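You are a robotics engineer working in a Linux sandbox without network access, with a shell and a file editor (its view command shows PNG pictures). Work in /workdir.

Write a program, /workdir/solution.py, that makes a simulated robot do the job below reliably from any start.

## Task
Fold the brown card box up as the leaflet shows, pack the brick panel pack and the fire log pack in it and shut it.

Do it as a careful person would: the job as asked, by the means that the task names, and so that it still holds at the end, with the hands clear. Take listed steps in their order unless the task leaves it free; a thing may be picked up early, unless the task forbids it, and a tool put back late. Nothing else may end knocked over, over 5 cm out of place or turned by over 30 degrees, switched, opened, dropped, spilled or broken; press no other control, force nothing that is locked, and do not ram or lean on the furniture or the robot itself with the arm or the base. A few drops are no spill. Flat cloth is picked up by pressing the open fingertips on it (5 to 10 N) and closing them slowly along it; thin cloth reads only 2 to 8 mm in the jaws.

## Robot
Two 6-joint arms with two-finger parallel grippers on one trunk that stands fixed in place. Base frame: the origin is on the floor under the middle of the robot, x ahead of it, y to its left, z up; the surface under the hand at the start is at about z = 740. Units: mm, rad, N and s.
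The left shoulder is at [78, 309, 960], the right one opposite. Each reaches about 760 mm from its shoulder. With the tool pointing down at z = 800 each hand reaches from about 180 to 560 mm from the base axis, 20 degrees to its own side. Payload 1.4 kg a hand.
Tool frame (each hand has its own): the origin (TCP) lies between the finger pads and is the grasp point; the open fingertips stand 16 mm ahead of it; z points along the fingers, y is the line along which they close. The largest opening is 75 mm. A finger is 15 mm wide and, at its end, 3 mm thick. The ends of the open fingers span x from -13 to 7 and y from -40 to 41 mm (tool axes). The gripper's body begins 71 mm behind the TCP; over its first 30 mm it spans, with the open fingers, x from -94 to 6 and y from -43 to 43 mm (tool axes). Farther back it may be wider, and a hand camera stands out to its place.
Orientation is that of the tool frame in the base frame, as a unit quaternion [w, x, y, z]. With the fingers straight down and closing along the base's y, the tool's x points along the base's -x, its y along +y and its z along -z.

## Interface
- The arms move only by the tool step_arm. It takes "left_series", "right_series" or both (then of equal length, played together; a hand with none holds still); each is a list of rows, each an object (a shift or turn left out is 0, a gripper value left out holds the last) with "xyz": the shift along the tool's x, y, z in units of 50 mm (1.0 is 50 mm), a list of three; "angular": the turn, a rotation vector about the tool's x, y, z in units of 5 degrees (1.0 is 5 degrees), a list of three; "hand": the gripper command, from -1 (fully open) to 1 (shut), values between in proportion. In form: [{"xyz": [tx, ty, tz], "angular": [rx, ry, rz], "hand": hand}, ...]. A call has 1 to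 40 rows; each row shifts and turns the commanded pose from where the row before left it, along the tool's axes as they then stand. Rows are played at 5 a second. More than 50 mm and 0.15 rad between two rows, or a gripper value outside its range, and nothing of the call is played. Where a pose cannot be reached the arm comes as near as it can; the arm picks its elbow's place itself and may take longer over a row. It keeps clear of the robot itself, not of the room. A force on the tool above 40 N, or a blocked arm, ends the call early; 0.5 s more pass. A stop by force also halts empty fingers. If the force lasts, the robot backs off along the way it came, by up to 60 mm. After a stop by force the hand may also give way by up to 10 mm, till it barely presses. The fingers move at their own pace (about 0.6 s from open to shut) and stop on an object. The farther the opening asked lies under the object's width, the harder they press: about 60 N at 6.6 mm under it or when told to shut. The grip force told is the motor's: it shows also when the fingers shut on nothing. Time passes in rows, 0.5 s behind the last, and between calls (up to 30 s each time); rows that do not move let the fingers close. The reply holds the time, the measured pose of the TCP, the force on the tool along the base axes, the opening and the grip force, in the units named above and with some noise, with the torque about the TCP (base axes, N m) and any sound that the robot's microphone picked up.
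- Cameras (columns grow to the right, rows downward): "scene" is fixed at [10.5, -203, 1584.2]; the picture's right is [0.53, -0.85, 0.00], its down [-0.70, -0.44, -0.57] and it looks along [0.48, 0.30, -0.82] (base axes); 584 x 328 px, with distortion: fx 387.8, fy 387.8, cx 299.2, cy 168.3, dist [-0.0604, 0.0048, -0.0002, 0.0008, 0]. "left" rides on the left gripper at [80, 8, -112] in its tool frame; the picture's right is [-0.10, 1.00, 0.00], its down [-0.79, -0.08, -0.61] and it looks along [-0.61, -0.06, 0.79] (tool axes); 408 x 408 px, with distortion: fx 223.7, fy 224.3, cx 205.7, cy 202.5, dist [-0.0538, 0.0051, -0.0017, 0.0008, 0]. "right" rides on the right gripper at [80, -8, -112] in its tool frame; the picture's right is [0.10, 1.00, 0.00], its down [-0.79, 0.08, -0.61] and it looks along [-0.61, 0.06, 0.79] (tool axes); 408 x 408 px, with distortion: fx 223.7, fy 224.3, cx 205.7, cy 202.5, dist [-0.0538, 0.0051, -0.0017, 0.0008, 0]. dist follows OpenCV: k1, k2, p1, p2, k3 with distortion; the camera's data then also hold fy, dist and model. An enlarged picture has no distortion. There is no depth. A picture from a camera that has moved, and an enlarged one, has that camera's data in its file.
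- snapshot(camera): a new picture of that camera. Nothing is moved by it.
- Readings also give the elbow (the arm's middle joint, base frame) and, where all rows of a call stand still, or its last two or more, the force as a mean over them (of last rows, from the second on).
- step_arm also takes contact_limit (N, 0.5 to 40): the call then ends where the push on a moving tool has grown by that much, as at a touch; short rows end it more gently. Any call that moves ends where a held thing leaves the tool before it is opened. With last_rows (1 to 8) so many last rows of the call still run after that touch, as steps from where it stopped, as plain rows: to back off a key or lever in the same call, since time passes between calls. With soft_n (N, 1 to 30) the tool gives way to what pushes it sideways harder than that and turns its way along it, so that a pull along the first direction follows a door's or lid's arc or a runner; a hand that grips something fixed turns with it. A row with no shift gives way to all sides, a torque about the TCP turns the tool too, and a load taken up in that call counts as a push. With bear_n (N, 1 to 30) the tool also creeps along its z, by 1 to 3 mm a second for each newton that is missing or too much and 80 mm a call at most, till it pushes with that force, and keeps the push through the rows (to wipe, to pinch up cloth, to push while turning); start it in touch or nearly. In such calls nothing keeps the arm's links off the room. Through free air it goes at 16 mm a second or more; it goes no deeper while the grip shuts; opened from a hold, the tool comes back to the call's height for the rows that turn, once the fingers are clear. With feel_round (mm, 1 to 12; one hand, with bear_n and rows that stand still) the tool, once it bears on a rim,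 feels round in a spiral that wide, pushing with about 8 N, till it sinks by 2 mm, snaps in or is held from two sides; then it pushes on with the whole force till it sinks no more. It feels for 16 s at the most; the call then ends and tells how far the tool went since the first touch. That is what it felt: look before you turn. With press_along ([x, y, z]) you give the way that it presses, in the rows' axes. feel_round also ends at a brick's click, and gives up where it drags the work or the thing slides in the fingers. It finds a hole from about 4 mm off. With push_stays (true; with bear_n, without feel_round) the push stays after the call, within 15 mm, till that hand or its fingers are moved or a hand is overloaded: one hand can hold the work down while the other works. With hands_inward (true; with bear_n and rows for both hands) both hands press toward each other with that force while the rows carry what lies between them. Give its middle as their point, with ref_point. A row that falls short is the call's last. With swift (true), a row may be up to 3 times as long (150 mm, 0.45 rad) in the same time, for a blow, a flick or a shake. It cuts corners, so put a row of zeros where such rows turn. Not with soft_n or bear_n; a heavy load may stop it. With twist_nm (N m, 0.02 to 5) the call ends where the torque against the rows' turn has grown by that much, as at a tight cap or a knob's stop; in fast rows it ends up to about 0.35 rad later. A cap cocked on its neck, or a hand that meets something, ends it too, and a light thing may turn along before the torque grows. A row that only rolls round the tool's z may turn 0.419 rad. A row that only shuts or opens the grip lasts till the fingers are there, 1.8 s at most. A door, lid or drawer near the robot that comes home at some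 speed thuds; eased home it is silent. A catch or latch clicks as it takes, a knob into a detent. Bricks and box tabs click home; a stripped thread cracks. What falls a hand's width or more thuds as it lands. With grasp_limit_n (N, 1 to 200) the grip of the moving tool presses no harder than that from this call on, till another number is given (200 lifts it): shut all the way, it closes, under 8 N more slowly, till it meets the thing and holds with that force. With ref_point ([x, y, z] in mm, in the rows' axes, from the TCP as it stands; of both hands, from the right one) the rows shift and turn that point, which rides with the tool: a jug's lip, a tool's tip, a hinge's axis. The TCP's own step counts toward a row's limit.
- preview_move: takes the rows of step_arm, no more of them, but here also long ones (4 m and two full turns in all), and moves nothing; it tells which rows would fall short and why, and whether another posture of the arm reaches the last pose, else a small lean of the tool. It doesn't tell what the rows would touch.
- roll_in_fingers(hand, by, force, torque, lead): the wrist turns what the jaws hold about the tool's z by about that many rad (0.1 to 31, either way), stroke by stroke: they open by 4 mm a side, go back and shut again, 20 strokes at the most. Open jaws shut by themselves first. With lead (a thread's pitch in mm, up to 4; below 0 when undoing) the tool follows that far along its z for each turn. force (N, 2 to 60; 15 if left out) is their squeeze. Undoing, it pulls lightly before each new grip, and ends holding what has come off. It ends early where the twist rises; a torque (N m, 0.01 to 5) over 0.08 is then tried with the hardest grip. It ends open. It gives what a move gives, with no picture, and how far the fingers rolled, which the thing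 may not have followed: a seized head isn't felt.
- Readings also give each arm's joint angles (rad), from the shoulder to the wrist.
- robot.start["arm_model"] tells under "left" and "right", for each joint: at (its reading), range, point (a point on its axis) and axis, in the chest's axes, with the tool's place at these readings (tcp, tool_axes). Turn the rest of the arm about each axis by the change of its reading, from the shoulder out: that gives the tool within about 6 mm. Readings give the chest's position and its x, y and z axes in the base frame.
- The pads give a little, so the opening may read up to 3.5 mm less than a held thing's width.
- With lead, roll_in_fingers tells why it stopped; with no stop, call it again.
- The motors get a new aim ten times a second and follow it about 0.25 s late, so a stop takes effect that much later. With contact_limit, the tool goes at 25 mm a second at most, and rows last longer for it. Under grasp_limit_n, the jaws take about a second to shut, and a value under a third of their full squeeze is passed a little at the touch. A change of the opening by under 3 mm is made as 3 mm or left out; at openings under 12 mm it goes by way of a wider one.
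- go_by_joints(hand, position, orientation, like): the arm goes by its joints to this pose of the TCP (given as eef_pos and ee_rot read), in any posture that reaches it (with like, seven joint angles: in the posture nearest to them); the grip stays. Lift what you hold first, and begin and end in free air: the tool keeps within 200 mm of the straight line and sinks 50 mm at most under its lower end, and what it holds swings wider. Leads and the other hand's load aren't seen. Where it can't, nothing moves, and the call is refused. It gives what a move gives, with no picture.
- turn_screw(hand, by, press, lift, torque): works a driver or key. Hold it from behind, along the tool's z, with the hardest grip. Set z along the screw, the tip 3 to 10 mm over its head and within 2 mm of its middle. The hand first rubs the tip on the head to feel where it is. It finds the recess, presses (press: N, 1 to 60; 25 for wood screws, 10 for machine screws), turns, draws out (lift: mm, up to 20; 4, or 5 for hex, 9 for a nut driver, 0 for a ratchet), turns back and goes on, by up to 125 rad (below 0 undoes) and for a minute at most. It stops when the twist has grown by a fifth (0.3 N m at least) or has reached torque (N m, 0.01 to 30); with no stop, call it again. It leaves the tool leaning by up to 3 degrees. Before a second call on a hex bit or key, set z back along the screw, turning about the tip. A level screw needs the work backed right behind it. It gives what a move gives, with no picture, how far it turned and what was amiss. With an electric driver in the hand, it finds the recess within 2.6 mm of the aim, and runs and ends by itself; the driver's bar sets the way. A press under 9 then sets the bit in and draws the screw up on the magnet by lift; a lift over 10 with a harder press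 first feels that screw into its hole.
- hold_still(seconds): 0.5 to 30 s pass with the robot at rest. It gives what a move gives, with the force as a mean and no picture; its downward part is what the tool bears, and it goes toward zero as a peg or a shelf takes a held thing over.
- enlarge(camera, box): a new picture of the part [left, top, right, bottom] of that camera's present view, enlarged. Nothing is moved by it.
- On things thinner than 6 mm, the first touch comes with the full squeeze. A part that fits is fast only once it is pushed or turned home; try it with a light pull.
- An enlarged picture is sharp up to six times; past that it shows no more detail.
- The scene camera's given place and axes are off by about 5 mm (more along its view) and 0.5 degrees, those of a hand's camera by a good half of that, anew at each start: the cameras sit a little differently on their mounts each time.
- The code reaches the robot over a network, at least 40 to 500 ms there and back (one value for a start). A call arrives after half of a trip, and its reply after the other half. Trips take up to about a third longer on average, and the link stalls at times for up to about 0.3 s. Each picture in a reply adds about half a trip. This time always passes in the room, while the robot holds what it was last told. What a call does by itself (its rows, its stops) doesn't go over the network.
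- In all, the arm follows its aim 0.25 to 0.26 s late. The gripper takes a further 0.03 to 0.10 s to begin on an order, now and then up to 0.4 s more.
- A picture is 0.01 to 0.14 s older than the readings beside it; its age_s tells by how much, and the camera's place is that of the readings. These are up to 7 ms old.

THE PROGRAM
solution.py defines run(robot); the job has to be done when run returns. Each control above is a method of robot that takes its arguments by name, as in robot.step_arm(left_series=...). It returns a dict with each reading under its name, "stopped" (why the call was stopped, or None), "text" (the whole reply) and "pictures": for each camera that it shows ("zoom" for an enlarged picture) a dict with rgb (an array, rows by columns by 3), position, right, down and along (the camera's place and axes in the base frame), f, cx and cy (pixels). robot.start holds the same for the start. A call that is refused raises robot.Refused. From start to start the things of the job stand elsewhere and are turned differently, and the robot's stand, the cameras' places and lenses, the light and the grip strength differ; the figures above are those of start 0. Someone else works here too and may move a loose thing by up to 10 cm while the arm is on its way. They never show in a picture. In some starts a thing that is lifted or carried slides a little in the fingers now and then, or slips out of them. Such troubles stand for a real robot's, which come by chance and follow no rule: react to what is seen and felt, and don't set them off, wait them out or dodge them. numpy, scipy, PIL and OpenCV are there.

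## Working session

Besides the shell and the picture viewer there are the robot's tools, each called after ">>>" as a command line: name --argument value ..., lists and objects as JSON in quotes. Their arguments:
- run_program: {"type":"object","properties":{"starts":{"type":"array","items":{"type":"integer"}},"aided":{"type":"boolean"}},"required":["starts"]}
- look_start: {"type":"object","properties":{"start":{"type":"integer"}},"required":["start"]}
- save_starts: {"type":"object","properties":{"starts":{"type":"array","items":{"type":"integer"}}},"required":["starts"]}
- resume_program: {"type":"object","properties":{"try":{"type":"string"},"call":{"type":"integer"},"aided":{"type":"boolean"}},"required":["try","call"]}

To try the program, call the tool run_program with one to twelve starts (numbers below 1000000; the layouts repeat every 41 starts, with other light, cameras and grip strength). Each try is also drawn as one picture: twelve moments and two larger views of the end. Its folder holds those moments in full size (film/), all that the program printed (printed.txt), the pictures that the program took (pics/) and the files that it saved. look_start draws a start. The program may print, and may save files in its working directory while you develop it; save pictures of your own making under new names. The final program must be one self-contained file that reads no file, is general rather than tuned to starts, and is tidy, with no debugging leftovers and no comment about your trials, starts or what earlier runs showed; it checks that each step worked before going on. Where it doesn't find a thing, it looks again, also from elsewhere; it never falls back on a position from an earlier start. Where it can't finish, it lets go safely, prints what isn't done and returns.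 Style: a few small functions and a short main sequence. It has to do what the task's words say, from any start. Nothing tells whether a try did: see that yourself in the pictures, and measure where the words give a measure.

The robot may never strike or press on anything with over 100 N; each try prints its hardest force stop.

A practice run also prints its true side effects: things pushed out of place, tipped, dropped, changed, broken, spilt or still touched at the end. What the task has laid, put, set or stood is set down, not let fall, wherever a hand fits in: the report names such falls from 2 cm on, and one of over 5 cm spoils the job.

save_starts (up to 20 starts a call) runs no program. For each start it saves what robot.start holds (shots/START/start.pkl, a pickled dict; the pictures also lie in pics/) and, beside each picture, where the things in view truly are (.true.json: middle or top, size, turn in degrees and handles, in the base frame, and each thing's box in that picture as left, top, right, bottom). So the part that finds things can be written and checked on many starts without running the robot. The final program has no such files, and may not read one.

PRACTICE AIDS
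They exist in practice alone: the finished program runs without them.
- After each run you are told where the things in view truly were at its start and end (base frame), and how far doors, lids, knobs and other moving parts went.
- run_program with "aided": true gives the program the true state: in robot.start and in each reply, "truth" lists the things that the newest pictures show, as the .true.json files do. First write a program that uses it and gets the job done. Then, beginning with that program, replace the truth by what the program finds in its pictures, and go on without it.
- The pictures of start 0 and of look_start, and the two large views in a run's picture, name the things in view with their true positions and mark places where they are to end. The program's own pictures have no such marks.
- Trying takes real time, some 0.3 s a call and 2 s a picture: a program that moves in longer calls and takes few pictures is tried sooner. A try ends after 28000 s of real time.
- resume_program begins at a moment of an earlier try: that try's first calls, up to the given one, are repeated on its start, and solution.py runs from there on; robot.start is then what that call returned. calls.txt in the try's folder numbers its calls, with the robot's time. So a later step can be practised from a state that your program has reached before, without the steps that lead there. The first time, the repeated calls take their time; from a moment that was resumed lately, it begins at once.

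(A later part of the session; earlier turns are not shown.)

```bash
cd /workdir && cat dev/harness.py mk.sh lg.sh off.sh dev/sheet.py dev/plot.py dev/e6.py
```

```text
import pickle, os, sys, time, copy
np.set_printoptions(suppress=True, precision=1, linewidth=220)
LOG=open('log.txt','w') if '/runs/' in os.getcwd() else sys.stdout
def log(*a): print(*a,file=LOG,flush=True)
SH={'left side':'LS','right side':'RS','left front ear':'LF','right front ear':'RF','left back ear':'LB','right back ear':'RB','front wall':'FW','wall top':'WT','inner wall':'IW','back wall':'BW','lid':'LID','left lid wing':'LW','right lid wing':'RW','lid flap':'TF'}
def tru(r):
    o=[];b=''
    for t in r.get('truth',[]):
        n=t['name']
        if n=='brown card box': b=f"box({t['centre'][0]:.0f},{t['centre'][1]:.0f},{t['centre'][2]:.0f};{t['yaw']+90:.0f}" +(f" tilt{t['tilt']})" if t['tilt'] else ')')
        elif 'now' in t and abs(t['now'])>0.6: n=n[15:]; o.append(f"{SH.get(n,n)}={t['now']:.0f}")
    return b+' '+' '.join(sorted(o))
class Spy:
    def __init__(s,robot): s._r=robot; s.start=robot.start; s.Refused=robot.Refused; s.n=0; s.cell=None; s.pics=[]; s.truth=robot.start.get('truth'); s.verbose=True
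    def __getattr__(s,name):
        def f(**kw):
            r=getattr(s._r,name)(**kw); s.n+=1; c=s.cell
            if r.get('truth'): s.truth=r['truth']
            ex=' | '.join(l for l in r['text'].split('\n') if not l.startswith(('left_','right_','chest','time','left joints','right joints','taken')))
            if name in('snapshot','enlarge'):
                pic=list(r['pictures'].values())[0]; cam=kw['camera']
                arms={a.side:dict(q=a.joints(),pose=a.pose(),cam=a.camera(a.joints()),grip=a.grip) for a in c.arms} if c else None
                s.pics.append((cam,pic,arms,r.get('truth'),(getattr(c,'origin',None),getattr(c,'turn',None),dict(getattr(c,'angles',{})))))
                if s.verbose: log(f'  #{s.n} pic{len(s.pics)}',cam,tru(r))
            elif 'time' in r and c is not None:
                old=c.last; c.last=r; o=f"#{s.n} {r['time']:.0f}s"
                for a in c.arms:
                    if a.side+'_series' in kw or name!='step_arm':
                        p,R=a.pose(); pm,Rm=a.meant(); T=getattr(c,'turn',np.eye(3)); loc=c.local(p) if hasattr(c,'origin') else p
                        o+=f" {a.side[0].upper()}{loc} e{(p-pm)@T}"+(f" w{r[a.side+'_gripper_width']}" if 1<a.grip<74 or r[a.side+'_gripper_width']>1 and a.grip<1 else '')
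                        if s.verbose==2: o+=f" F{np.array(r[a.side+'_force'])@T} lag{np.degrees(a.aim-a.joints())}"
                if s.verbose or ex or r['stopped']: log(o,tru(r),ex)
            return r
        return f
    def save(s): pickle.dump(s.pics,open('out.pkl','wb'))
def freeze(c):
    d={k:v for k,v in c.__dict__.items() if k not in('robot','left','right','arms','last')}
    return d,[{k:v for k,v in a.__dict__.items() if k!='cell'} for a in c.arms]
def checkpoint(c,name):
    if not isinstance(c.robot,Spy): return
    pickle.dump((c.robot.n,freeze(c),{k:v for k,v in c.last.items() if k!='pictures'}),open(f'ck_{name}.pkl','wb')); log(f'== checkpoint {name} call {c.robot.n}')
def thaw(robot,path):
    n,(d,arms),last=pickle.load(open(path,'rb')); c=Cell.__new__(Cell); c.__dict__.update(d); c.robot=robot; c.last=last
    c.arms=[]
    for a in arms: A=Arm.__new__(Arm); A.__dict__.update(a); A.cell=c; c.arms.append(A)
    c.left,c.right=c.arms=tuple(c.arms)
    if robot is not None: robot.n=n
    return c
def truth_frame(c):
    for t in c.robot.truth:
        if t['name']=='brown card box': c.origin=vec(*t['centre'][:2],TABLE); c.turn=rz(t['yaw']+90)
def run(robot):
    spy=Spy(robot); c=thaw(spy,CK) if CK else Cell(spy); spy.cell=c
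    try: experiment(c)
    except Exception:
        import traceback; log(traceback.format_exc()[-900:])
    finally: spy.save()
#!/bin/bash
# mk.sh experiment.py [run-prefix checkpoint-name]
cd /workdir
CK=None
if [ -n "$2" ]; then D=$(ls -d /workdir/runs/$2* | tail -1); CK="'$D/ck_$3.pkl'"; echo "$(basename $D) $(grep "checkpoint $3 " $D/log.txt)"; fi
{ cat src/*.py; echo "CK=$CK"; cat dev/harness.py; cat $1; } > solution.py
python3 -m py_compile solution.py
#!/bin/bash
cat $(ls -d /workdir/runs/$1* | tail -1)/log.txt | sed -E 's/\[ +/[/g; s/ +/ /g; s/ \]/]/g'
#!/bin/bash
# run a script offline with the library
cd /workdir; { cat src/*.py; echo "CK=None"; cat dev/harness.py dev/plot.py; cat "$@"; } > /tmp/off_$$.py; python3 /tmp/off_$$.py; rm /tmp/off_$$.py
import sys,pickle,cv2,numpy as np,glob
run=sorted(glob.glob('/workdir/runs/%s*'%(sys.argv[1] if sys.argv[1]!='-' else '')))[-1]
out=pickle.load(open(run+'/out.pkl','rb')); idx=[int(i) for i in sys.argv[2].split(',')] if len(sys.argv)>2 and sys.argv[2]!='all' else range(1,len(out)+1)
cols=int(sys.argv[3]) if len(sys.argv)>3 else 4; H=int(sys.argv[4]) if len(sys.argv)>4 else 340
ims=[]
for i in idx:
    im=out[i-1][1]['rgb'][:,:,::-1]; im=cv2.resize(im,(im.shape[1]*H//im.shape[0],H),interpolation=cv2.INTER_AREA); im=(255*(im/255.)**0.8).astype(np.uint8)
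    cv2.putText(im,str(i),(5,20),0,0.7,(0,0,255),2); ims.append(im)
rows=[np.hstack(ims[i:i+cols]) for i in range(0,len(ims),cols)]; w=max(r.shape[1] for r in rows)
cv2.imwrite('/workdir/pics/a.png',np.vstack([np.pad(r,((0,0),(0,w-r.shape[1]),(0,0))) for r in rows]))
def scatter(sets,cols=6,w=280,h=200):
    ims=[]
    for name,x,y in sets:
        im=np.full((h,w,3),255,np.uint8); x=np.array(x);y=np.array(y)
        x0,x1,y0,y1=x.min(),x.max()+1e-9,y.min(),y.max()+1e-9
        X=lambda v:int(8+(v-x0)/(x1-x0)*(w-16)); Y=lambda v:int(h-8-(v-y0)/(y1-y0)*(h-40))
        cv2.line(im,(0,Y(0)),(w,Y(0)),(200,200,200)); cv2.line(im,(X(0),0),(X(0),h),(200,200,200))
        for a,c in zip(x,y): cv2.circle(im,(X(a),Y(c)),1,(200,0,0),-1)
        cv2.putText(im,f'{name} x[{x0:.2g},{x1:.2g}] y[{y0:.2g},{y1:.2g}]',(2,14),0,0.4,(0,0,0)); cv2.rectangle(im,(0,0),(w,h),(0,0,0)); ims.append(im)
    while len(ims)%cols: ims.append(ims[0]*0)
    cv2.imwrite('/workdir/pics/a.png',np.vstack([np.hstack(ims[i:i+cols]) for i in range(0,len(ims),cols)]))
def hold(c,arm,u,v,R,force=6,z=THICK):
    arm.travel(c.at(u,v,60),c.turn@R,grip=0,settle=False)
    arm.move((c.at(u,v,z+6),None),settle=True)
    arm.move((c.at(u,v,z),None),pace=3)
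    arm.run([arm.goal],push=-UP*force)
def unhold(c,arm,up=70):
    p,R=arm.meant(); arm.move((p+UP*15,R),(p+UP*up,R),pace=8)
def experiment(c):
    truth_frame(c); c.trust=1; c.robot.verbose=False
    calibrate(c); c.robot.verbose=2
    hold(c,c.left,0,35,tool(30,90,-30))
    checkpoint(c,'hold')
    A=c.right
    for lean,roll,grip in ((5,0,0),(15,0,0),(45,0,75),(60,0,75),(10,90,0)):
        log('--',lean,roll,grip)
        R=c.turn@tool(lean,-90,roll); off=R@vec(0,grip/2+(1.5 if grip else 0),0)
        P=lambda v,z:c.at(0,v,z)+off
        try:
            A.travel(P(-138,50),R,grip=grip,settle=False)
            A.move((P(-138,8),None),settle=True)
            A.move((P(-138,0),None),pace=3,push=-UP*1)
            A.move((P(-128,0),None),pace=3,push=-UP*1)
            A.run([A.goal],push=c.turn@vec(0,3,-0.5)); c.snapshot('right')
            for a in (5,12,25,45):
                A.move((P(-76.5-51*cosd(a),51*sind(a)),None),pace=2,push=c.turn@vec(0,3,0))
            c.snapshot('right')
            A.move((P(-138,50),None))
        except Failed as e: log(e)
```

View /workdir/start0/pics/000_scene.png

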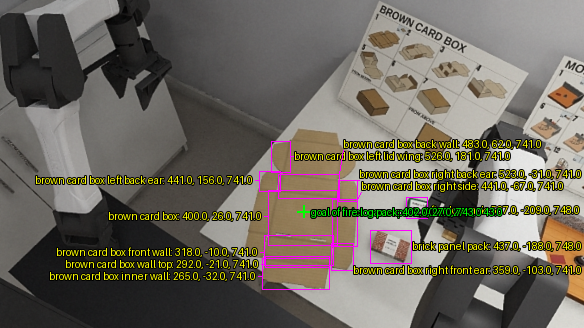

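```bash
cd /workdir && python3 dev/sheet.py 008 all 5 260 && ./lg.sh 008 | tail -70 | cut -c1-220
```

```text
#67 114s L[-0.5 35.6 8.7] e[-0.5 0.6 -0.1] F[2.7 -3.4 -3.] lag[-0.4 -1.6 0.5 -0.7 -0.8 -0.3] box(400,26,742;24) 
#68 115s L[-0.9 34.8 5.3] e[-0.8 -0.2 2.5] F[0.6 -0.2 3.1] lag[-0.5 1.3 0.5 -1.1 -0.7 -0.3] box(400,26,741;24) 
#69 116s L[-1.2 36.1 3.3] e[-1.2 1. 0.5] F[-0.8 -0.4 8.9] lag[-0.5 2.7 1.4 1.1 1.5 -0.9] box(400,26,741;24) 
== checkpoint hold call 69
-- 5 0 0
#70 120s R[-1.4 -136.2 50.3] e[-1.4 1.8 0.3] F[-8.4 0.1 -0.2] lag[0.3 2.3 -2.3 0.3 -0.7 0.4] box(400,26,741;24) 
#71 122s R[-1.9 -135. 8.7] e[-1.9 3. 0.7] F[0.8 -0.7 1.7] lag[0.2 1.7 0.2 -0.7 -0.6 0.4] box(400,26,741;24) 
#72 123s R[-1.2 -137.3 7.4] e[-1.2 0.7 -0.6] F[-7.3 0.3 1.4] lag[-0.6 1.7 -1. 0.8 0.5 -0.6] box(400,26,741;24) 
#73 124s R[-1.2 -138.1 6.9] e[-1.2 -0.1 -1.1] F[-7.4 0.6 1.3] lag[-0.6 1.4 -0.7 0.4 -0.9 -0.6] box(400,26,741;24) 
#74 126s R[0.3 -138. 8.5] e[0.3 0. 0.5] F[7.4 0.9 -1.7] lag[-0.6 -1.5 0.5 -0.8 -0.7 -0.6] box(400,26,741;24) 
#75 127s R[0.6 -137.2 -2.] e[0.6 0.8 -2.] F[0.6 -0.5 2.1] lag[-0.7 1.7 0.3 -0.4 -0.6 -0.8] box(400,26,741;24) 
#76 129s R[-0.6 -130.1 -3.6] e[-0.6 -2.1 -3.6] F[-2.4 -0.8 2.4] lag[0.5 1.5 0.2 -0.5 -0.7 0.7] box(400,26,741;24) 
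#77 130s R[-0.3 -128.5 -2.7] e[-0.2 -0.5 -2.7] F[-1.4 -4.4 3.] lag[1.4 1.4 0.1 -0.5 -3.7 1.4] box(400,26,741;24) 
 #78 pic12 right box(400,26,741;24) 
#79 132s R[-0. -128.5 0.1] e[-0. -1.2 -4.3] F[0.4 -4. -3.4] lag[1.4 -2. -1. 1. -3.8 1.5] box(400,26,741;24) RS=2 
#80 133s R[-0. -128.5 3.5] e[-0. -2.1 -7.1] F[0.8 -3.8 -3.2] lag[1.5 -2.4 -0.9 1.2 -3.8 1.6] box(400,26,741;24) RS=6 
#81 135s R[-1.8 -103.2 18.9] e[-1.7 19.5 -2.6] F[0.3 -1. -3.6] lag[0.1 -2.1 -0.8 0.7 -0.7 0.5] box(400,26,741;24) 
#82 138s R[-2.1 -96.2 32.6] e[-2.1 16.3 -3.5] F[-0.2 -0.5 -2.2] lag[0.5 -1.9 -1.3 1. -0.7 0.7] box(400,26,741;24) 
 #83 pic13 right box(400,26,741;24) 
#84 140s R[-1.5 -135.6 47.3] e[-1.5 2.4 -2.7] F[-0.1 0.4 -3.1] lag[-0.4 -1.9 -0.9 0.6 0.5 -0.7] box(400,26,741;24) 
-- 15 0 0
#85 141s R[-0.4 -139.2 48.3] e[-0.4 -1.2 -1.7] F[-5.5 1. 1.7] lag[-0.4 1.5 -1.3 1.1 -0.9 -1.] box(400,26,741;24) 
#86 143s R[1.2 -138.3 7.5] e[1.2 -0.3 -0.5] F[0.4 0.1 1.2] lag[-0.5 1.1 0.9 -0.9 -0.8 -0.9] box(400,26,741;24) 
#87 144s R[0.7 -139.1 7.1] e[0.7 -1.1 -0.9] F[3.4 0.1 -1.] lag[-0.4 -1.8 1.1 -0.9 -0.8 -0.7] box(400,26,741;24) 
#88 146s R[-0.5 -139. 6.4] e[-0.5 -1. -1.6] F[6.8 -0.5 -1.7] lag[0.4 -1.8 0.8 -0.7 -0.7 0.6] box(400,26,741;24) 
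#89 147s R[0.5 -138.3 8.6] e[0.5 -0.3 0.6] F[3.5 -0.7 -2.5] lag[0.5 -1.6 -0.9 0.7 -0.7 0.4] box(400,26,741;24) 
#90 148s R[-1.4 -137.3 -3.4] e[-1.4 0.7 -3.4] F[-0.4 -0. 2.5] lag[0.4 1.5 0.3 -0.3 -0.4 0.2] box(400,26,741;24) 
#91 150s R[-1.4 -130.4 -3.4] e[-1.4 -2.4 -3.4] F[6.7 -0.3 -1.5] lag[0.6 -1.3 0.1 -0.1 -0.8 0.6] box(400,26,741;24) 
#92 151s R[-1.7 -128.3 -2.6] e[-1.7 -0.3 -2.6] F[7.5 -5. -1.3] lag[1.4 -1.1 -0.5 0.5 -3.7 1.] box(400,26,741;24) 
 #93 pic14 right box(400,26,741;24) 
#94 153s R[-1.6 -127.9 1.9] e[-1.6 -0.6 -2.5] F[-2.2 -4.2 -4.4] lag[1.5 -1.7 -1.4 1.2 -3.8 1.1] box(400,26,741;24) RS=5 
#95 154s R[1.2 -108.7 15.8] e[1.2 17.6 5.2] F[4.8 -0.6 -2.4] lag[0.3 -1.4 -0.8 0.8 -1.1 0.4] box(400,26,741;24) 
#96 156s R[2.4 -106.1 25.3] e[2.4 16.6 3.7] F[3. -1.3 -2.1] lag[0.4 -1.3 -1.2 1.6 -1.1 0.3] box(400,26,741;24) 
#97 159s R[-1.5 -96.4 36.7] e[-1.5 16.2 0.7] F[0.8 0.2 -2.1] lag[0.4 -1.6 -1.5 1.2 -1. 0.6] box(400,26,741;24) 
 #98 pic15 right box(400,26,741;24) 
#99 161s R[-1.8 -134.2 50.] e[-1.8 3.8 -0.] F[-0.5 0.6 -2.8] lag[-0.5 -1.3 -1.9 1.2 0.4 -0.8] box(400,26,741;24) 
-- 45 0 75
#100 163s R[-0.2 -111.2 76.4] e[-0.1 -0.8 -1.1] F[-8.7 3.2 0.4] lag[-0.5 1.6 -1.5 1.2 -1.1 -0.8] box(400,26,741;24) 
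#101 165s R[-2.2 -110.7 35.3] e[-2.2 -0.3 -0.3] F[0.2 0.4 2.3] lag[-0.5 2.2 -0.8 0.3 -1. -0.7] box(400,26,741;24) 
#102 166s R[-2.5 -110.6 30.] e[-2.5 -0.2 -5.6] F[-2.2 1.4 1.] lag[-0.5 1.6 -1.6 1.3 -1.1 -0.5] box(400,26,741;24) 
#103 168s R[-0.1 -110.3 35.4] e[-0.1 0.1 -0.2] F[3.9 -1. -2.6] lag[-0.5 -1.8 -1.3 1. -1. 0.5] box(400,26,741;24) 
#104 169s R[-1.9 -110.7 24.9] e[-1.8 -0.2 -2.6] F[0. -0.1 0.9] lag[-0.4 1.9 -0.3 -0.2 -0.4 0.2] box(400,26,741;24) 
#105 171s R[-0.4 -101.1 27.] e[-0.4 -0.7 -0.6] F[8.1 -3.2 -2.6] lag[0.5 -1.4 0. -0.3 -0.5 0.6] box(400,26,741;24) 
#106 172s R[-2.4 -89.5 31.7] e[-2.4 11. 4.2] F[7.9 -2.2 -2.3] lag[0.5 -0.9 -0.9 0.6 -1.6 0.4] box(400,26,741;24) 
 #107 pic16 right box(400,26,741;24) 
#108 173s R[-3.2 -85.3 36.9] e[-3.2 14.5 4.9] F[5.8 -1.8 -2.7] lag[0.3 -1.2 -1.1 1.8 -1. 0.5] box(400,26,741;24) 
#109 175s R[-3.2 -85.1 42.3] e[-3.2 13.7 4.1] F[4.9 -1.3 -2.1] lag[0.4 -1.3 -1. 1.9 -1. 0.3] box(400,26,741;24) 
#110 177s R[-4.1 -80.4 53.6] e[-4.1 14.8 4.4] F[4.1 -1.2 -2.2] lag[0.3 -1.5 -0.8 1.4 -1.1 0.3] box(400,26,741;24) 
#111 180s R[-0.5 -72.8 71.1] e[-0.5 12.2 7.4] F[7.8 -2.9 -1.8] lag[0.5 -1.2 -0.2 1.4 -1.1 0.4] box(400,26,741;24) 
 #112 pic17 right box(400,26,741;24) 
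#113 181s R[0.7 -110. 79.4] e[0.7 0.4 1.8] F[-8.8 2.9 0.1] lag[-0.4 1.9 -1.4 1.2 0.8 -1.2] box(400,26,741;24) 
-- 60 0 75
the right arm cannot reach [447. -80. 824.]
-- 10 90 0
#114 186s R[-0.1 -137.4 53.3] e[-0.1 0.6 3.3] F[6. 0.1 -0.4] lag[0.4 -1.7 0.8 -1. 0.6 -0.8] box(400,26,741;24) 
#115 188s R[-1.4 -136.3 8.6] e[-1.4 1.7 0.6] F[0.1 -0. 2.] lag[0.2 1.5 0.5 -0.8 0.6 -0.8] box(400,26,741;24) 
#116 189s R[0.6 -136.2 10.9] e[0.6 1.8 2.9] F[5.7 0.2 -1.2] lag[-0.7 -1.5 0.5 -0.8 0.6 -0.8] box(400,26,741;24) 
#117 190s R[-0.7 -136.7 6.6] e[-0.7 1.3 -1.4] F[-2.2 -0.1 1.8] lag[-0.8 1.5 0.4 -0.6 0.5 -0.8] box(400,26,741;24) 
#118 192s R[0.7 -136.3 9.4] e[0.7 1.7 1.4] F[-0.7 -0.2 -1.9] lag[-0.9 -1.6 -0.8 0.5 -0.8 -0.8] box(400,26,741;24) 
#119 193s R[1. -137. 9.4] e[1. 1. 1.4] F[5.4 0.5 -1.5] lag[-1. -1.7 0.9 -1.1 0.6 -0.9] box(400,26,741;24) 
#120 194s R[-2. -138.3 -2.5] e[-2. -0.3 -2.5] F[0.9 1. 4.5] lag[-0.8 1.4 0.7 -1. 0.5 -0.9] box(400,26,741;24) 
#121 196s R[-2.7 -133.2 -2.9] e[-2.6 -5.2 -2.9] F[-5.3 -2.3 2.1] lag[0.6 1.4 -0.8 -1. -0.4 0.5] box(400,26,741;24) 
#122 197s R[-1.6 -131.6 -2.1] e[-1.6 -3.6 -2.1] F[-4.1 -4.5 1.8] lag[1.4 1.3 -0.9 -1.3 -3.4 0.4] box(400,26,741;24) 
 #123 pic18 right box(400,26,741;24) 
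#124 199s R[1. -112.2 5.] e[1. 15.1 0.6] F[0.4 -0.7 -1.8] lag[0.2 -1.4 -1.2 0.8 -0.7 0.5] box(400,26,741;24) 
#125 200s R[0.3 -111.4 10.1] e[0.3 15. -0.5] F[-0.5 0.4 -2.7] lag[0.2 -1.5 -1.4 1. -0.7 0.6] box(400,26,741;24) 
#126 202s R[1.3 -109.9 20.5] e[1.3 12.8 -1.] F[-1.2 -0.5 -2.4] lag[0.5 -1.7 -1. 0.8 -0.7 0.5] box(400,26,741;24) 
#127 205s R[0.8 -99.1 34.9] e[0.8 13.5 -1.2] F[-1.1 -0.7 -3.2] lag[0.4 -1.7 -1.2 0.9 -0.5 0.5] box(400,26,741;24) 
 #128 pic19 right box(400,26,741;24) 
#129 207s R[-0. -140.3 49.2] e[-0. -2.3 -0.8] F[0.1 0. -2.6] lag[-0.6 -1.7 -1. 0.7 0.4 -0.9] box(400,26,741;24) 
```

View /workdir/pics/a.png

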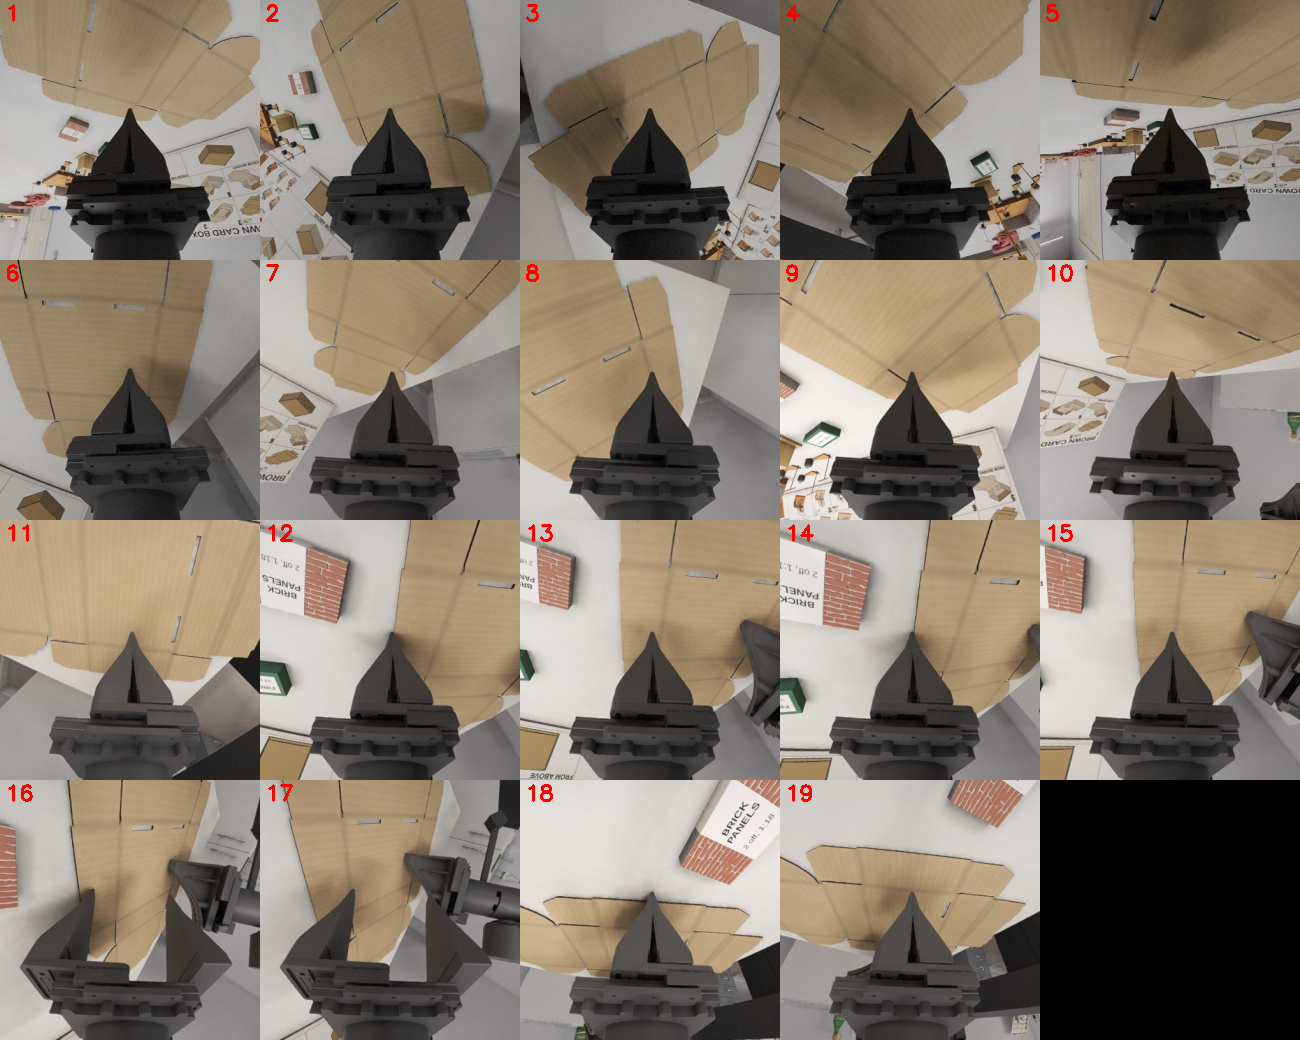

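```bash
cd /workdir && ls pics runs/002_start0 runs/002_start0/pics | head -60; cat runs/008_start0/calls.txt | head -20; python3 - <<'E'
import pickle
s=pickle.load(open('shots/0/start.pkl','rb'))
print(s.keys())
import json
t=json.load(open([__import__('glob').glob('shots/0/pics/*scene*.true.json')][0][0]))
for x in t if isinstance(t,list) else t.get('things',t): print(x)
E
```

```text
pics:
a.png
b.png

runs/002_start0:
calls.txt
film
film.png
pics
printed.txt
solution.py
z0.png
z1.png
z2.png
z3.png
z4.png
z5.png
z6.png

runs/002_start0/pics:
000_left.json
000_left.png
000_right.json
000_right.png
000_scene.json
000_scene.png
001_zoom.json
001_zoom.png
002_zoom.json
002_zoom.png
003_zoom.json
003_zoom.png
004_zoom.json
004_zoom.png
005_zoom.json
005_zoom.png
006_zoom.json
006_zoom.png
007_zoom.json
007_zoom.png
1 2.0 s step_arm
2 6.5 s step_arm
3 7.7 s step_arm
4 9.0 s step_arm
5 10.2 s step_arm
6 11.4 s step_arm
7 12.7 s hold_still
8 12.8 s snapshot
9 16.4 s step_arm
10 17.6 s step_arm
11 18.9 s hold_still
12 19.0 s snapshot
13 24.4 s step_arm
14 25.7 s step_arm
15 26.9 s step_arm
16 28.2 s step_arm
17 29.4 s step_arm
18 30.6 s hold_still
19 30.8 s snapshot
20 33.9 s step_arm
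dict_keys(['stopped', 'text', 'time', 'left_eef_pos', 'left_ee_rot', 'left_force', 'left_wrist_torque', 'left_gripper_width', 'left_grip_force', 'left_joint angles', 'left_elbow', 'right_eef_pos', 'right_ee_rot', 'right_force', 'right_wrist_torque', 'right_gripper_width', 'right_grip_force', 'right_joint angles', 'right_elbow', 'chest position', 'chest axes', 'pictures', 'arm_model'])
{'name': 'brown card box', 'centre': [400.0, 26.0, 741.0], 'size': [153.0, 128.0, 3.0], 'yaw': -66.0, 'tilt': 0, 'foot_top_z': [740.0, 743.0], 'box': [268, 190, 337, 245]}
{'name': 'brick panel pack', 'centre': [437.0, -188.0, 748.0], 'size': [81.0, 48.0, 16.0], 'yaw': -82.0, 'tilt': 0, 'foot_top_z': [740.0, 756.0], 'box': [370, 230, 411, 263]}
{'name': 'brown card box inside', 'top': [402.0, 27.0, 743.0], 'size': [126.0, 91.0], 'yaw': -66.0}
{'name': 'fire log pack', 'centre': [567.0, -209.0, 748.0], 'size': [62.0, 42.0, 17.0], 'yaw': -74.0, 'tilt': 0, 'foot_top_z': [740.0, 757.0], 'box': [406, 197, 427, 218]}
{'name': 'brass tie rod', 'centre': [555.0, -309.0, 836.0], 'size': [16.0, 16.0, 180.0], 'yaw': 90.0, 'tilt': 1, 'foot_top_z': [746.0, 926.0]}
{'name': 'brown card box right front ear', 'centre': [359.0, -103.0, 741.0], 'handles': [[336.0, -108.0, 741.0]], 'moves': 'turns', 'axis': [-0.4, 0.92, 0.0], 'pivot': [386.0, -92.0, 741.0], 'now': -0.0, 'shut_open': [90.0, 0.0], 'box': [331, 243, 353, 270]}
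{'name': 'brown card box right side', 'centre': [441.0, -67.0, 741.0], 'moves': 'turns', 'axis': [-0.92, -0.4, 0.0], 'pivot': [431.0, -44.0, 741.0], 'now': -0.0, 'shut_open': [90.0, 0.0], 'box': [332, 199, 357, 246]}
{'name': 'stair tread', 'centre': [532.0, -420.0, 773.0], 'size': [72.0, 32.0, 67.0], 'yaw': 96.0, 'tilt': 0, 'foot_top_z': [740.0, 807.0]}
{'name': 'brown card box inner wall', 'centre': [265.0, -32.0, 741.0], 'handles': [[250.0, -39.0, 741.0]], 'moves': 'turns', 'axis': [-0.4, 0.92, 0.0], 'pivot': [289.0, -22.0, 741.0], 'now': -0.0, 'shut_open': [90.0, 0.0], 'box': [262, 258, 329, 289]}
{'name': 'brown card box wall top', 'centre': [292.0, -21.0, 741.0], 'moves': 'turns', 'axis': [-0.4, 0.92, 0.0], 'pivot': [295.0, -20.0, 741.0], 'now': -0.0, 'shut_open': [90.0, 0.0], 'box': [265, 256, 329, 267]}
{'name': 'stair tread', 'centre': [653.0, -307.0, 773.0], 'size': [72.0, 32.0, 67.0], 'yaw': 84.0, 'tilt': 0, 'foot_top_z': [740.0, 807.0]}
{'name': 'brown card box front wall', 'centre': [318.0, -10.0, 741.0], 'moves': 'turns', 'axis': [-0.4, 0.92, 0.0], 'pivot': [342.0, 1.0, 741.0], 'now': -0.0, 'shut_open': [90.0, 0.0], 'box': [264, 235, 333, 265]}
{'name': 'brown card box right back ear', 'centre': [523.0, -31.0, 741.0], 'handles': [[541.0, -19.0, 741.0]], 'moves': 'turns', 'axis': [0.4, -0.92, 0.0], 'pivot': [497.0, -43.0, 741.0], 'now': 0.0, 'shut_open': [90.0, 0.0], 'box': [338, 180, 357, 201]}
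{'name': 'brown card box left back ear', 'centre': [441.0, 156.0, 741.0], 'handles': [[465.0, 155.0, 741.0]], 'moves': 'turns', 'axis': [0.4, -0.92, 0.0], 'pivot': [415.0, 145.0, 741.0], 'now': 0.0, 'shut_open': [90.0, 0.0], 'box': [259, 171, 280, 191]}
{'name': 'brown card box left lid wing', 'centre': [526.0, 181.0, 741.0], 'handles': [[531.0, 200.0, 741.0]], 'moves': 'turns', 'axis': [0.92, 0.4, 0.0], 'pivot': [531.0, 162.0, 741.0], 'now': 0.0, 'shut_open': [90.0, 0.0], 'box': [271, 141, 290, 172]}
{'name': 'brown card box back wall', 'centre': [483.0, 62.0, 741.0], 'moves': 'turns', 'axis': [0.4, -0.92, 0.0], 'pivot': [459.0, 52.0, 741.0], 'now': -0.0, 'shut_open': [90.0, 0.0], 'box': [278, 174, 339, 198]}
```

```bash
cd /workdir && python3 - <<'E'
import cv2,numpy as np
ims=[cv2.imread(f'runs/002_start0/z{i}.png') for i in range(7)]
print([i.shape for i in ims])
ims=[cv2.resize(i,(i.shape[1]*330//i.shape[0],330)) for i in ims]
rows=[np.hstack(ims[:4]),np.hstack(ims[4:])]
w=max(r.shape[1] for r in rows)
cv2.imwrite('pics/b.png',np.vstack([np.pad(r,((0,0),(0,w-r.shape[1]),(0,0))) for r in rows]))
E
```

```text
[(327, 584, 3), (327, 584, 3), (327, 584, 3), (327, 584, 3), (327, 584, 3), (327, 584, 3), (327, 584, 3)]
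```

View /workdir/pics/b.png

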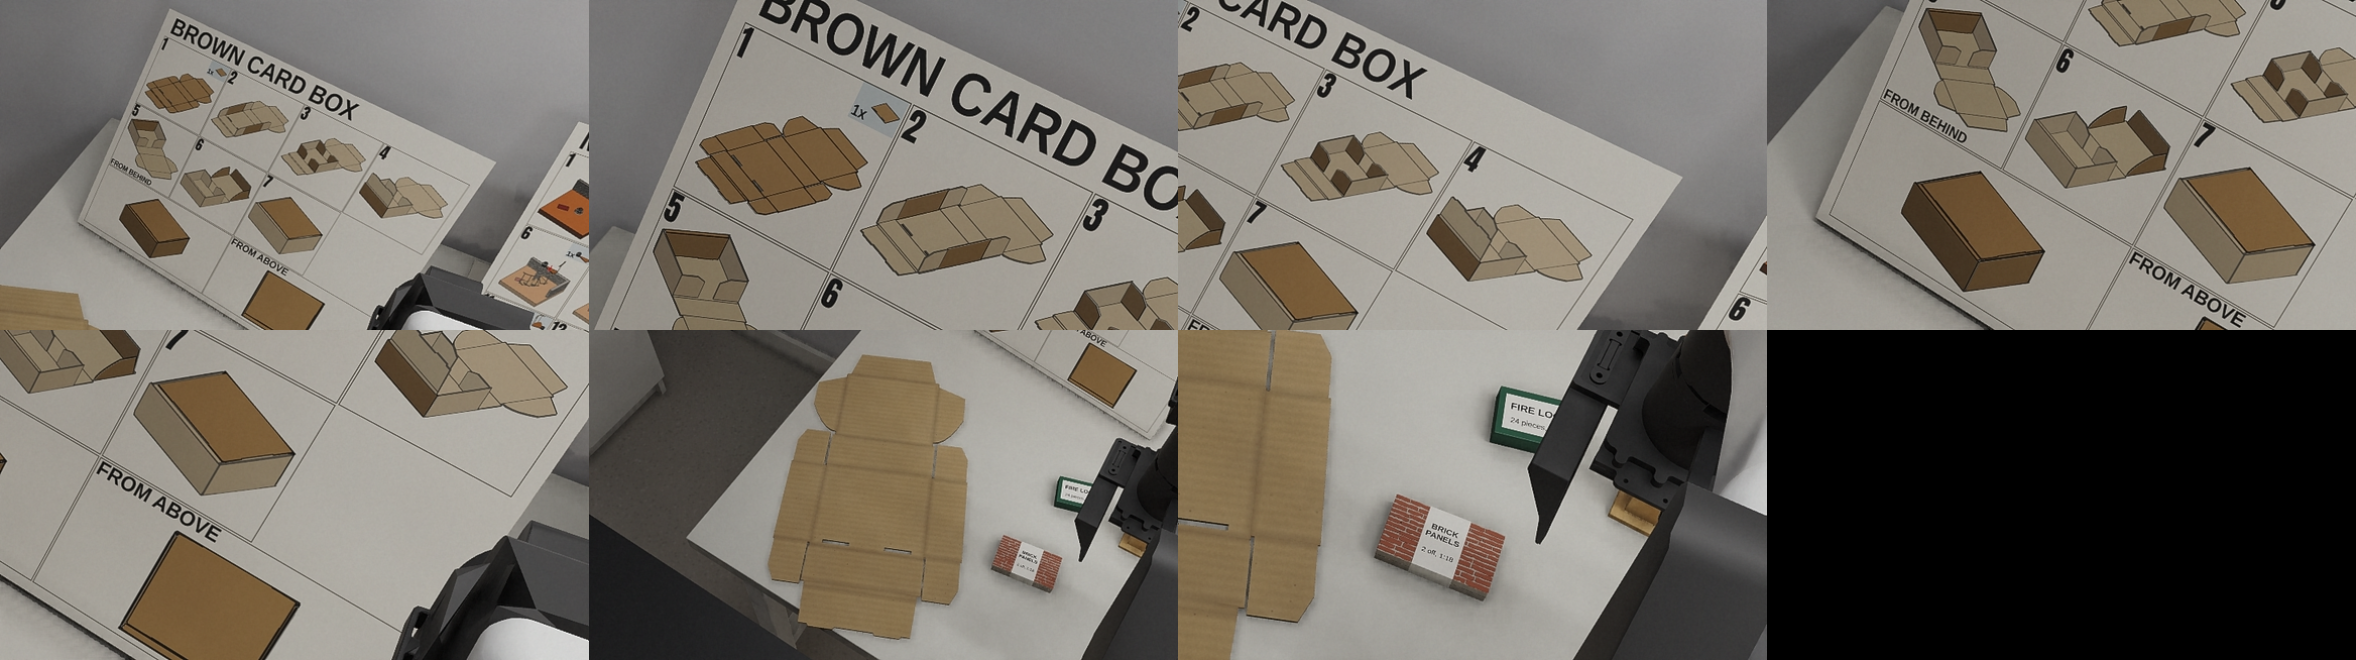

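```bash
cd /workdir && ls /tmp/*.pkl /tmp/*.py 2>/dev/null; python3 - <<'E'
import pickle
a=pickle.load(open('/tmp/allr.pkl','rb'))
print(type(a),len(a))
x=a[0] if isinstance(a,list) else list(a.items())[0]
def d(x,l=0):
    if isinstance(x,(list,tuple)):
        print(' '*l,type(x).__name__,len(x))
        for y in x[:6 if l else 6][:(1 if len(x)>8 else 8)]: d(y,l+1)
    elif isinstance(x,dict): print(' '*l,'dict',list(x.keys()))
    else: print(' '*l,getattr(x,'shape',x))
d(x)
E
ls -t /tmp/*.py | head -3 | xargs tail -n 60
```

```text
/tmp/a.py
/tmp/allr.pkl
/tmp/t.py
<class 'dict'> 6
 tuple 2
  tuple 2
   0
   left
  list 33
   dict ['n', 'med', 'tip', 'tip2', 'dR', 'L', 'sd', 'rr', 'cam', 'cam2']
==> /tmp/a.py <==
np.set_printoptions(precision=2)
allr=pickle.load(open('/tmp/allr.pkl','rb'))
for (s,side),res in allr.items():
    if s==15: continue
    st=pickle.load(open(f'shots/{s}/start.pkl','rb')); c=Arm(None,side,st); data,_=pickle.load(open(f'runs/006_start{s}/data.pkl','rb')); seq=[d[3] for d in data if d[0]==side]
    Jx=[];Y=[];Rs=[];DQ=[];G=[];T=[];Q=[]
    for r in res:
        q=np.array(r['L'][side+'_joint angles'])[JOINTS]; p,R,P,A=c.fk(q); tip=r['tip']
        i=[k for k,x in enumerate(seq) if x['time']==r['L']['time']][0]
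        DQ.append(q-np.array(seq[max(i-1,0)][side+'_joint angles'])[JOINTS]); Q.append(q)
        Jx.append(np.vstack([np.cross(A,tip-P).T,150*A.T])); Y.append(np.r_[r['tip2']-tip,150*rvec(r['dR'])]); Rs.append(R)
        G.append(np.vstack([np.array([unit(P[2]-P[1]),unit(P[3]-P[2]),unit(P[4]-P[3]),A[1]]).T,np.zeros((3,4))]))
        T.append(np.array([np.r_[np.cross(a,tip-P[0]),150*a] for a in np.eye(3)[:2]]).T)
    Jx,Y,Rs,DQ,G,T,Q=map(np.array,(Jx,Y,Rs,DQ,G,T,Q)); n=len(Y)
    mount=np.zeros((n,6,6)); mount[:,:3,:3]=Rs; mount[:,3:,3:]=Rs
    base=np.zeros((n,6,3)); base[:,:3]=np.eye(3)
    a4=Q[:,1]+Q[:,2]+Q[:,3]; g=np.stack([0*a4,np.sin(Q[:,1]),np.sin(Q[:,1]+Q[:,2]-.24),np.sin(a4)*np.sin(Q[:,4]),np.cos(a4)*np.cos(Q[:,4]),0*a4],1)
    def fit(name,**blocks):
        A=np.concatenate([b*sd for b,sd in blocks.values()],2).reshape(n*6,-1)
        x=np.linalg.solve(A.T@A/0.49+np.eye(A.shape[1]),A.T@Y.ravel()/0.49); e=(Y.ravel()-A@x).reshape(n,6); k=0; o=''
        for nm,(b,sd) in blocks.items():
            v=x[k:k+b.shape[2]]*sd; k+=b.shape[2]
            if nm not in('dir',): o+=f' {nm}{v*(57.3 if sd<0.1 else 1)}'
        print('  ',name,e.std(0),o if name in('base','all') else '')
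    print(s,side)
    B=dict(mount=(mount,3),off=(Jx,0.03),dir=(Jx*np.tanh(DQ/0.01)[:,None,:],0.01))
    fit('none',**B); fit('base',**B,base=(base,6)); fit('base+tilt',**B,base=(base,6),tilt=(T,.01));fit('links',**B,links=(G,3)); fit('base+sag',**B,base=(base,6),sag=(Jx*g[:,None,:],.02)); fit('all',**B,base=(base,6),tilt=(T,.01),links=(G,3),sag=(Jx*g[:,None,:],.02))

==> /tmp/t.py <==
class Bot:
    def __init__(s,robot):
        s.r=robot; s.last=robot.start; s.pics=[]
        s.frame(robot.start); s.L=Hand(s,'left'); s.R=Hand(s,'right')
    def frame(s,r):
        for t in r.get('truth',[]):
            if t['name']=='brown card box': s.c=V(*t['centre'][:2],740); s.Rb=rz(t['yaw']+90)
    def W(s,*p): return s.c+s.Rb@V(*p)
    def local(s,p): return s.Rb.T@(p-s.c)
    def snap(s,cam,box=None):
        r=s.r.snapshot(camera=cam) if box is None else s.r.enlarge(camera=cam,box=box)
        s.pics.append((cam,list(r['pictures'].values())[0],{k:v for k,v in s.last.items() if k!='pictures'},r.get('truth'))); log('  snap',len(s.pics),cam,tru(r))
        pickle.dump(s.pics,open('out.pkl','wb')); return r
class Chain:
    def __init__(s, start, side):
        m=start['arm_model'][side]; k=[0,1,3,4,5,6]
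        s.at=np.array(m['at'])[k]; s.lim=np.array(m['range'])[k]; s.pt=np.array(m['point'])[k]+start['chest position']
        s.ax=np.array(m['axis'])[k]; s.ax/=np.linalg.norm(s.ax,axis=1)[:,None]
        s.tcp=np.array(m['tcp'])+start['chest position']; s.R=Rot.from_matrix(np.array(m['tool_axes']).T).as_matrix()
    def fk(s,q):
        R=np.eye(3); t=np.zeros(3); P=[];A=[]
        for i in range(6):
            P.append(R@s.pt[i]+t); A.append(R@s.ax[i])
            Ri=cv2.Rodrigues(s.ax[i]*(q[i]-s.at[i]))[0]; t=t+R@(s.pt[i]-Ri@s.pt[i]); R=R@Ri
        return R@s.tcp+t,R@s.R,np.array(P),np.array(A)
    def ik(s,p,R,q=None):
        q=s.at.copy() if q is None else np.array(q,float)
        for it in range(60):
            pp,RR,P,A=s.fk(q); e=np.r_[p-pp,200*cv2.Rodrigues(R@RR.T)[0].ravel()]
            n=np.linalg.norm(e)
            if n<0.05: break
            J=np.vstack([np.cross(A,pp-P).T,200*A.T]); d=np.linalg.solve(J.T@J+100*np.eye(6),J.T@e)
            q=np.clip(q+d*min(1,0.4/np.abs(d).max()),s.lim[:,0],s.lim[:,1])
        return q,n
def scatter(sets,cols=6,w=280,h=200):
    ims=[]
    for name,x,y in sets:
        im=np.full((h,w,3),255,np.uint8); x=np.array(x);y=np.array(y)
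        x0,x1,y0,y1=x.min(),x.max()+1e-9,y.min(),y.max()+1e-9
        X=lambda v:int(8+(v-x0)/(x1-x0)*(w-16)); Y=lambda v:int(h-8-(v-y0)/(y1-y0)*(h-40))
        cv2.line(im,(0,Y(0)),(w,Y(0)),(200,200,200)); cv2.line(im,(X(0),0),(X(0),h),(200,200,200))
        for a,c in zip(x,y): cv2.circle(im,(X(a),Y(c)),1,(200,0,0),-1)
        cv2.putText(im,f'{name} x[{x0:.2g},{x1:.2g}] y[{y0:.2g},{y1:.2g}]',(2,14),0,0.4,(0,0,0)); cv2.rectangle(im,(0,0),(w,h),(0,0,0)); ims.append(im)
    while len(ims)%cols: ims.append(ims[0]*0)
    cv2.imwrite('/workdir/pics/a.png',np.vstack([np.hstack(ims[i:i+cols]) for i in range(0,len(ims),cols)]))
np.set_printoptions(precision=2)
sets=[]
for s,side,N in ((14,'left',999),(0,'left',90)):
    data,st=pickle.load(open(f'runs/006_start{s}/data.pkl','rb'))
    c=Chain(st,side); E=[];T=[];D=[];prev=None
    for i,(sd,p,R,r) in enumerate(data[:N]):
        if sd!=side: continue
        q=np.array(r[side+'_joint angles'])[[0,1,3,4,5,6]]; qc,e=c.ik(p-R@TIP,R,q); pp,RR,P,A=c.fk(q)
        if i%6: E.append(qc-q); T.append(np.cross(A,pp-P)@r[side+'_force']/1000+A@r[side+'_wrist_torque']); D.append(q-prev)
        prev=q
    E=np.array(E);T=np.array(T);D=np.array(D)
    print([np.polyfit(E[:,j],T[:,j],1) for j in range(6)])
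    for j in range(6): sets.append((f'{s}{side[0]}{j+1}',np.degrees(E[:,j]),T[:,j]))
    for j in range(6): sets.append((f'{s}{side[0]}{j+1}',np.degrees(D[:,j]),np.degrees(E[:,j])))
scatter(sets)
```

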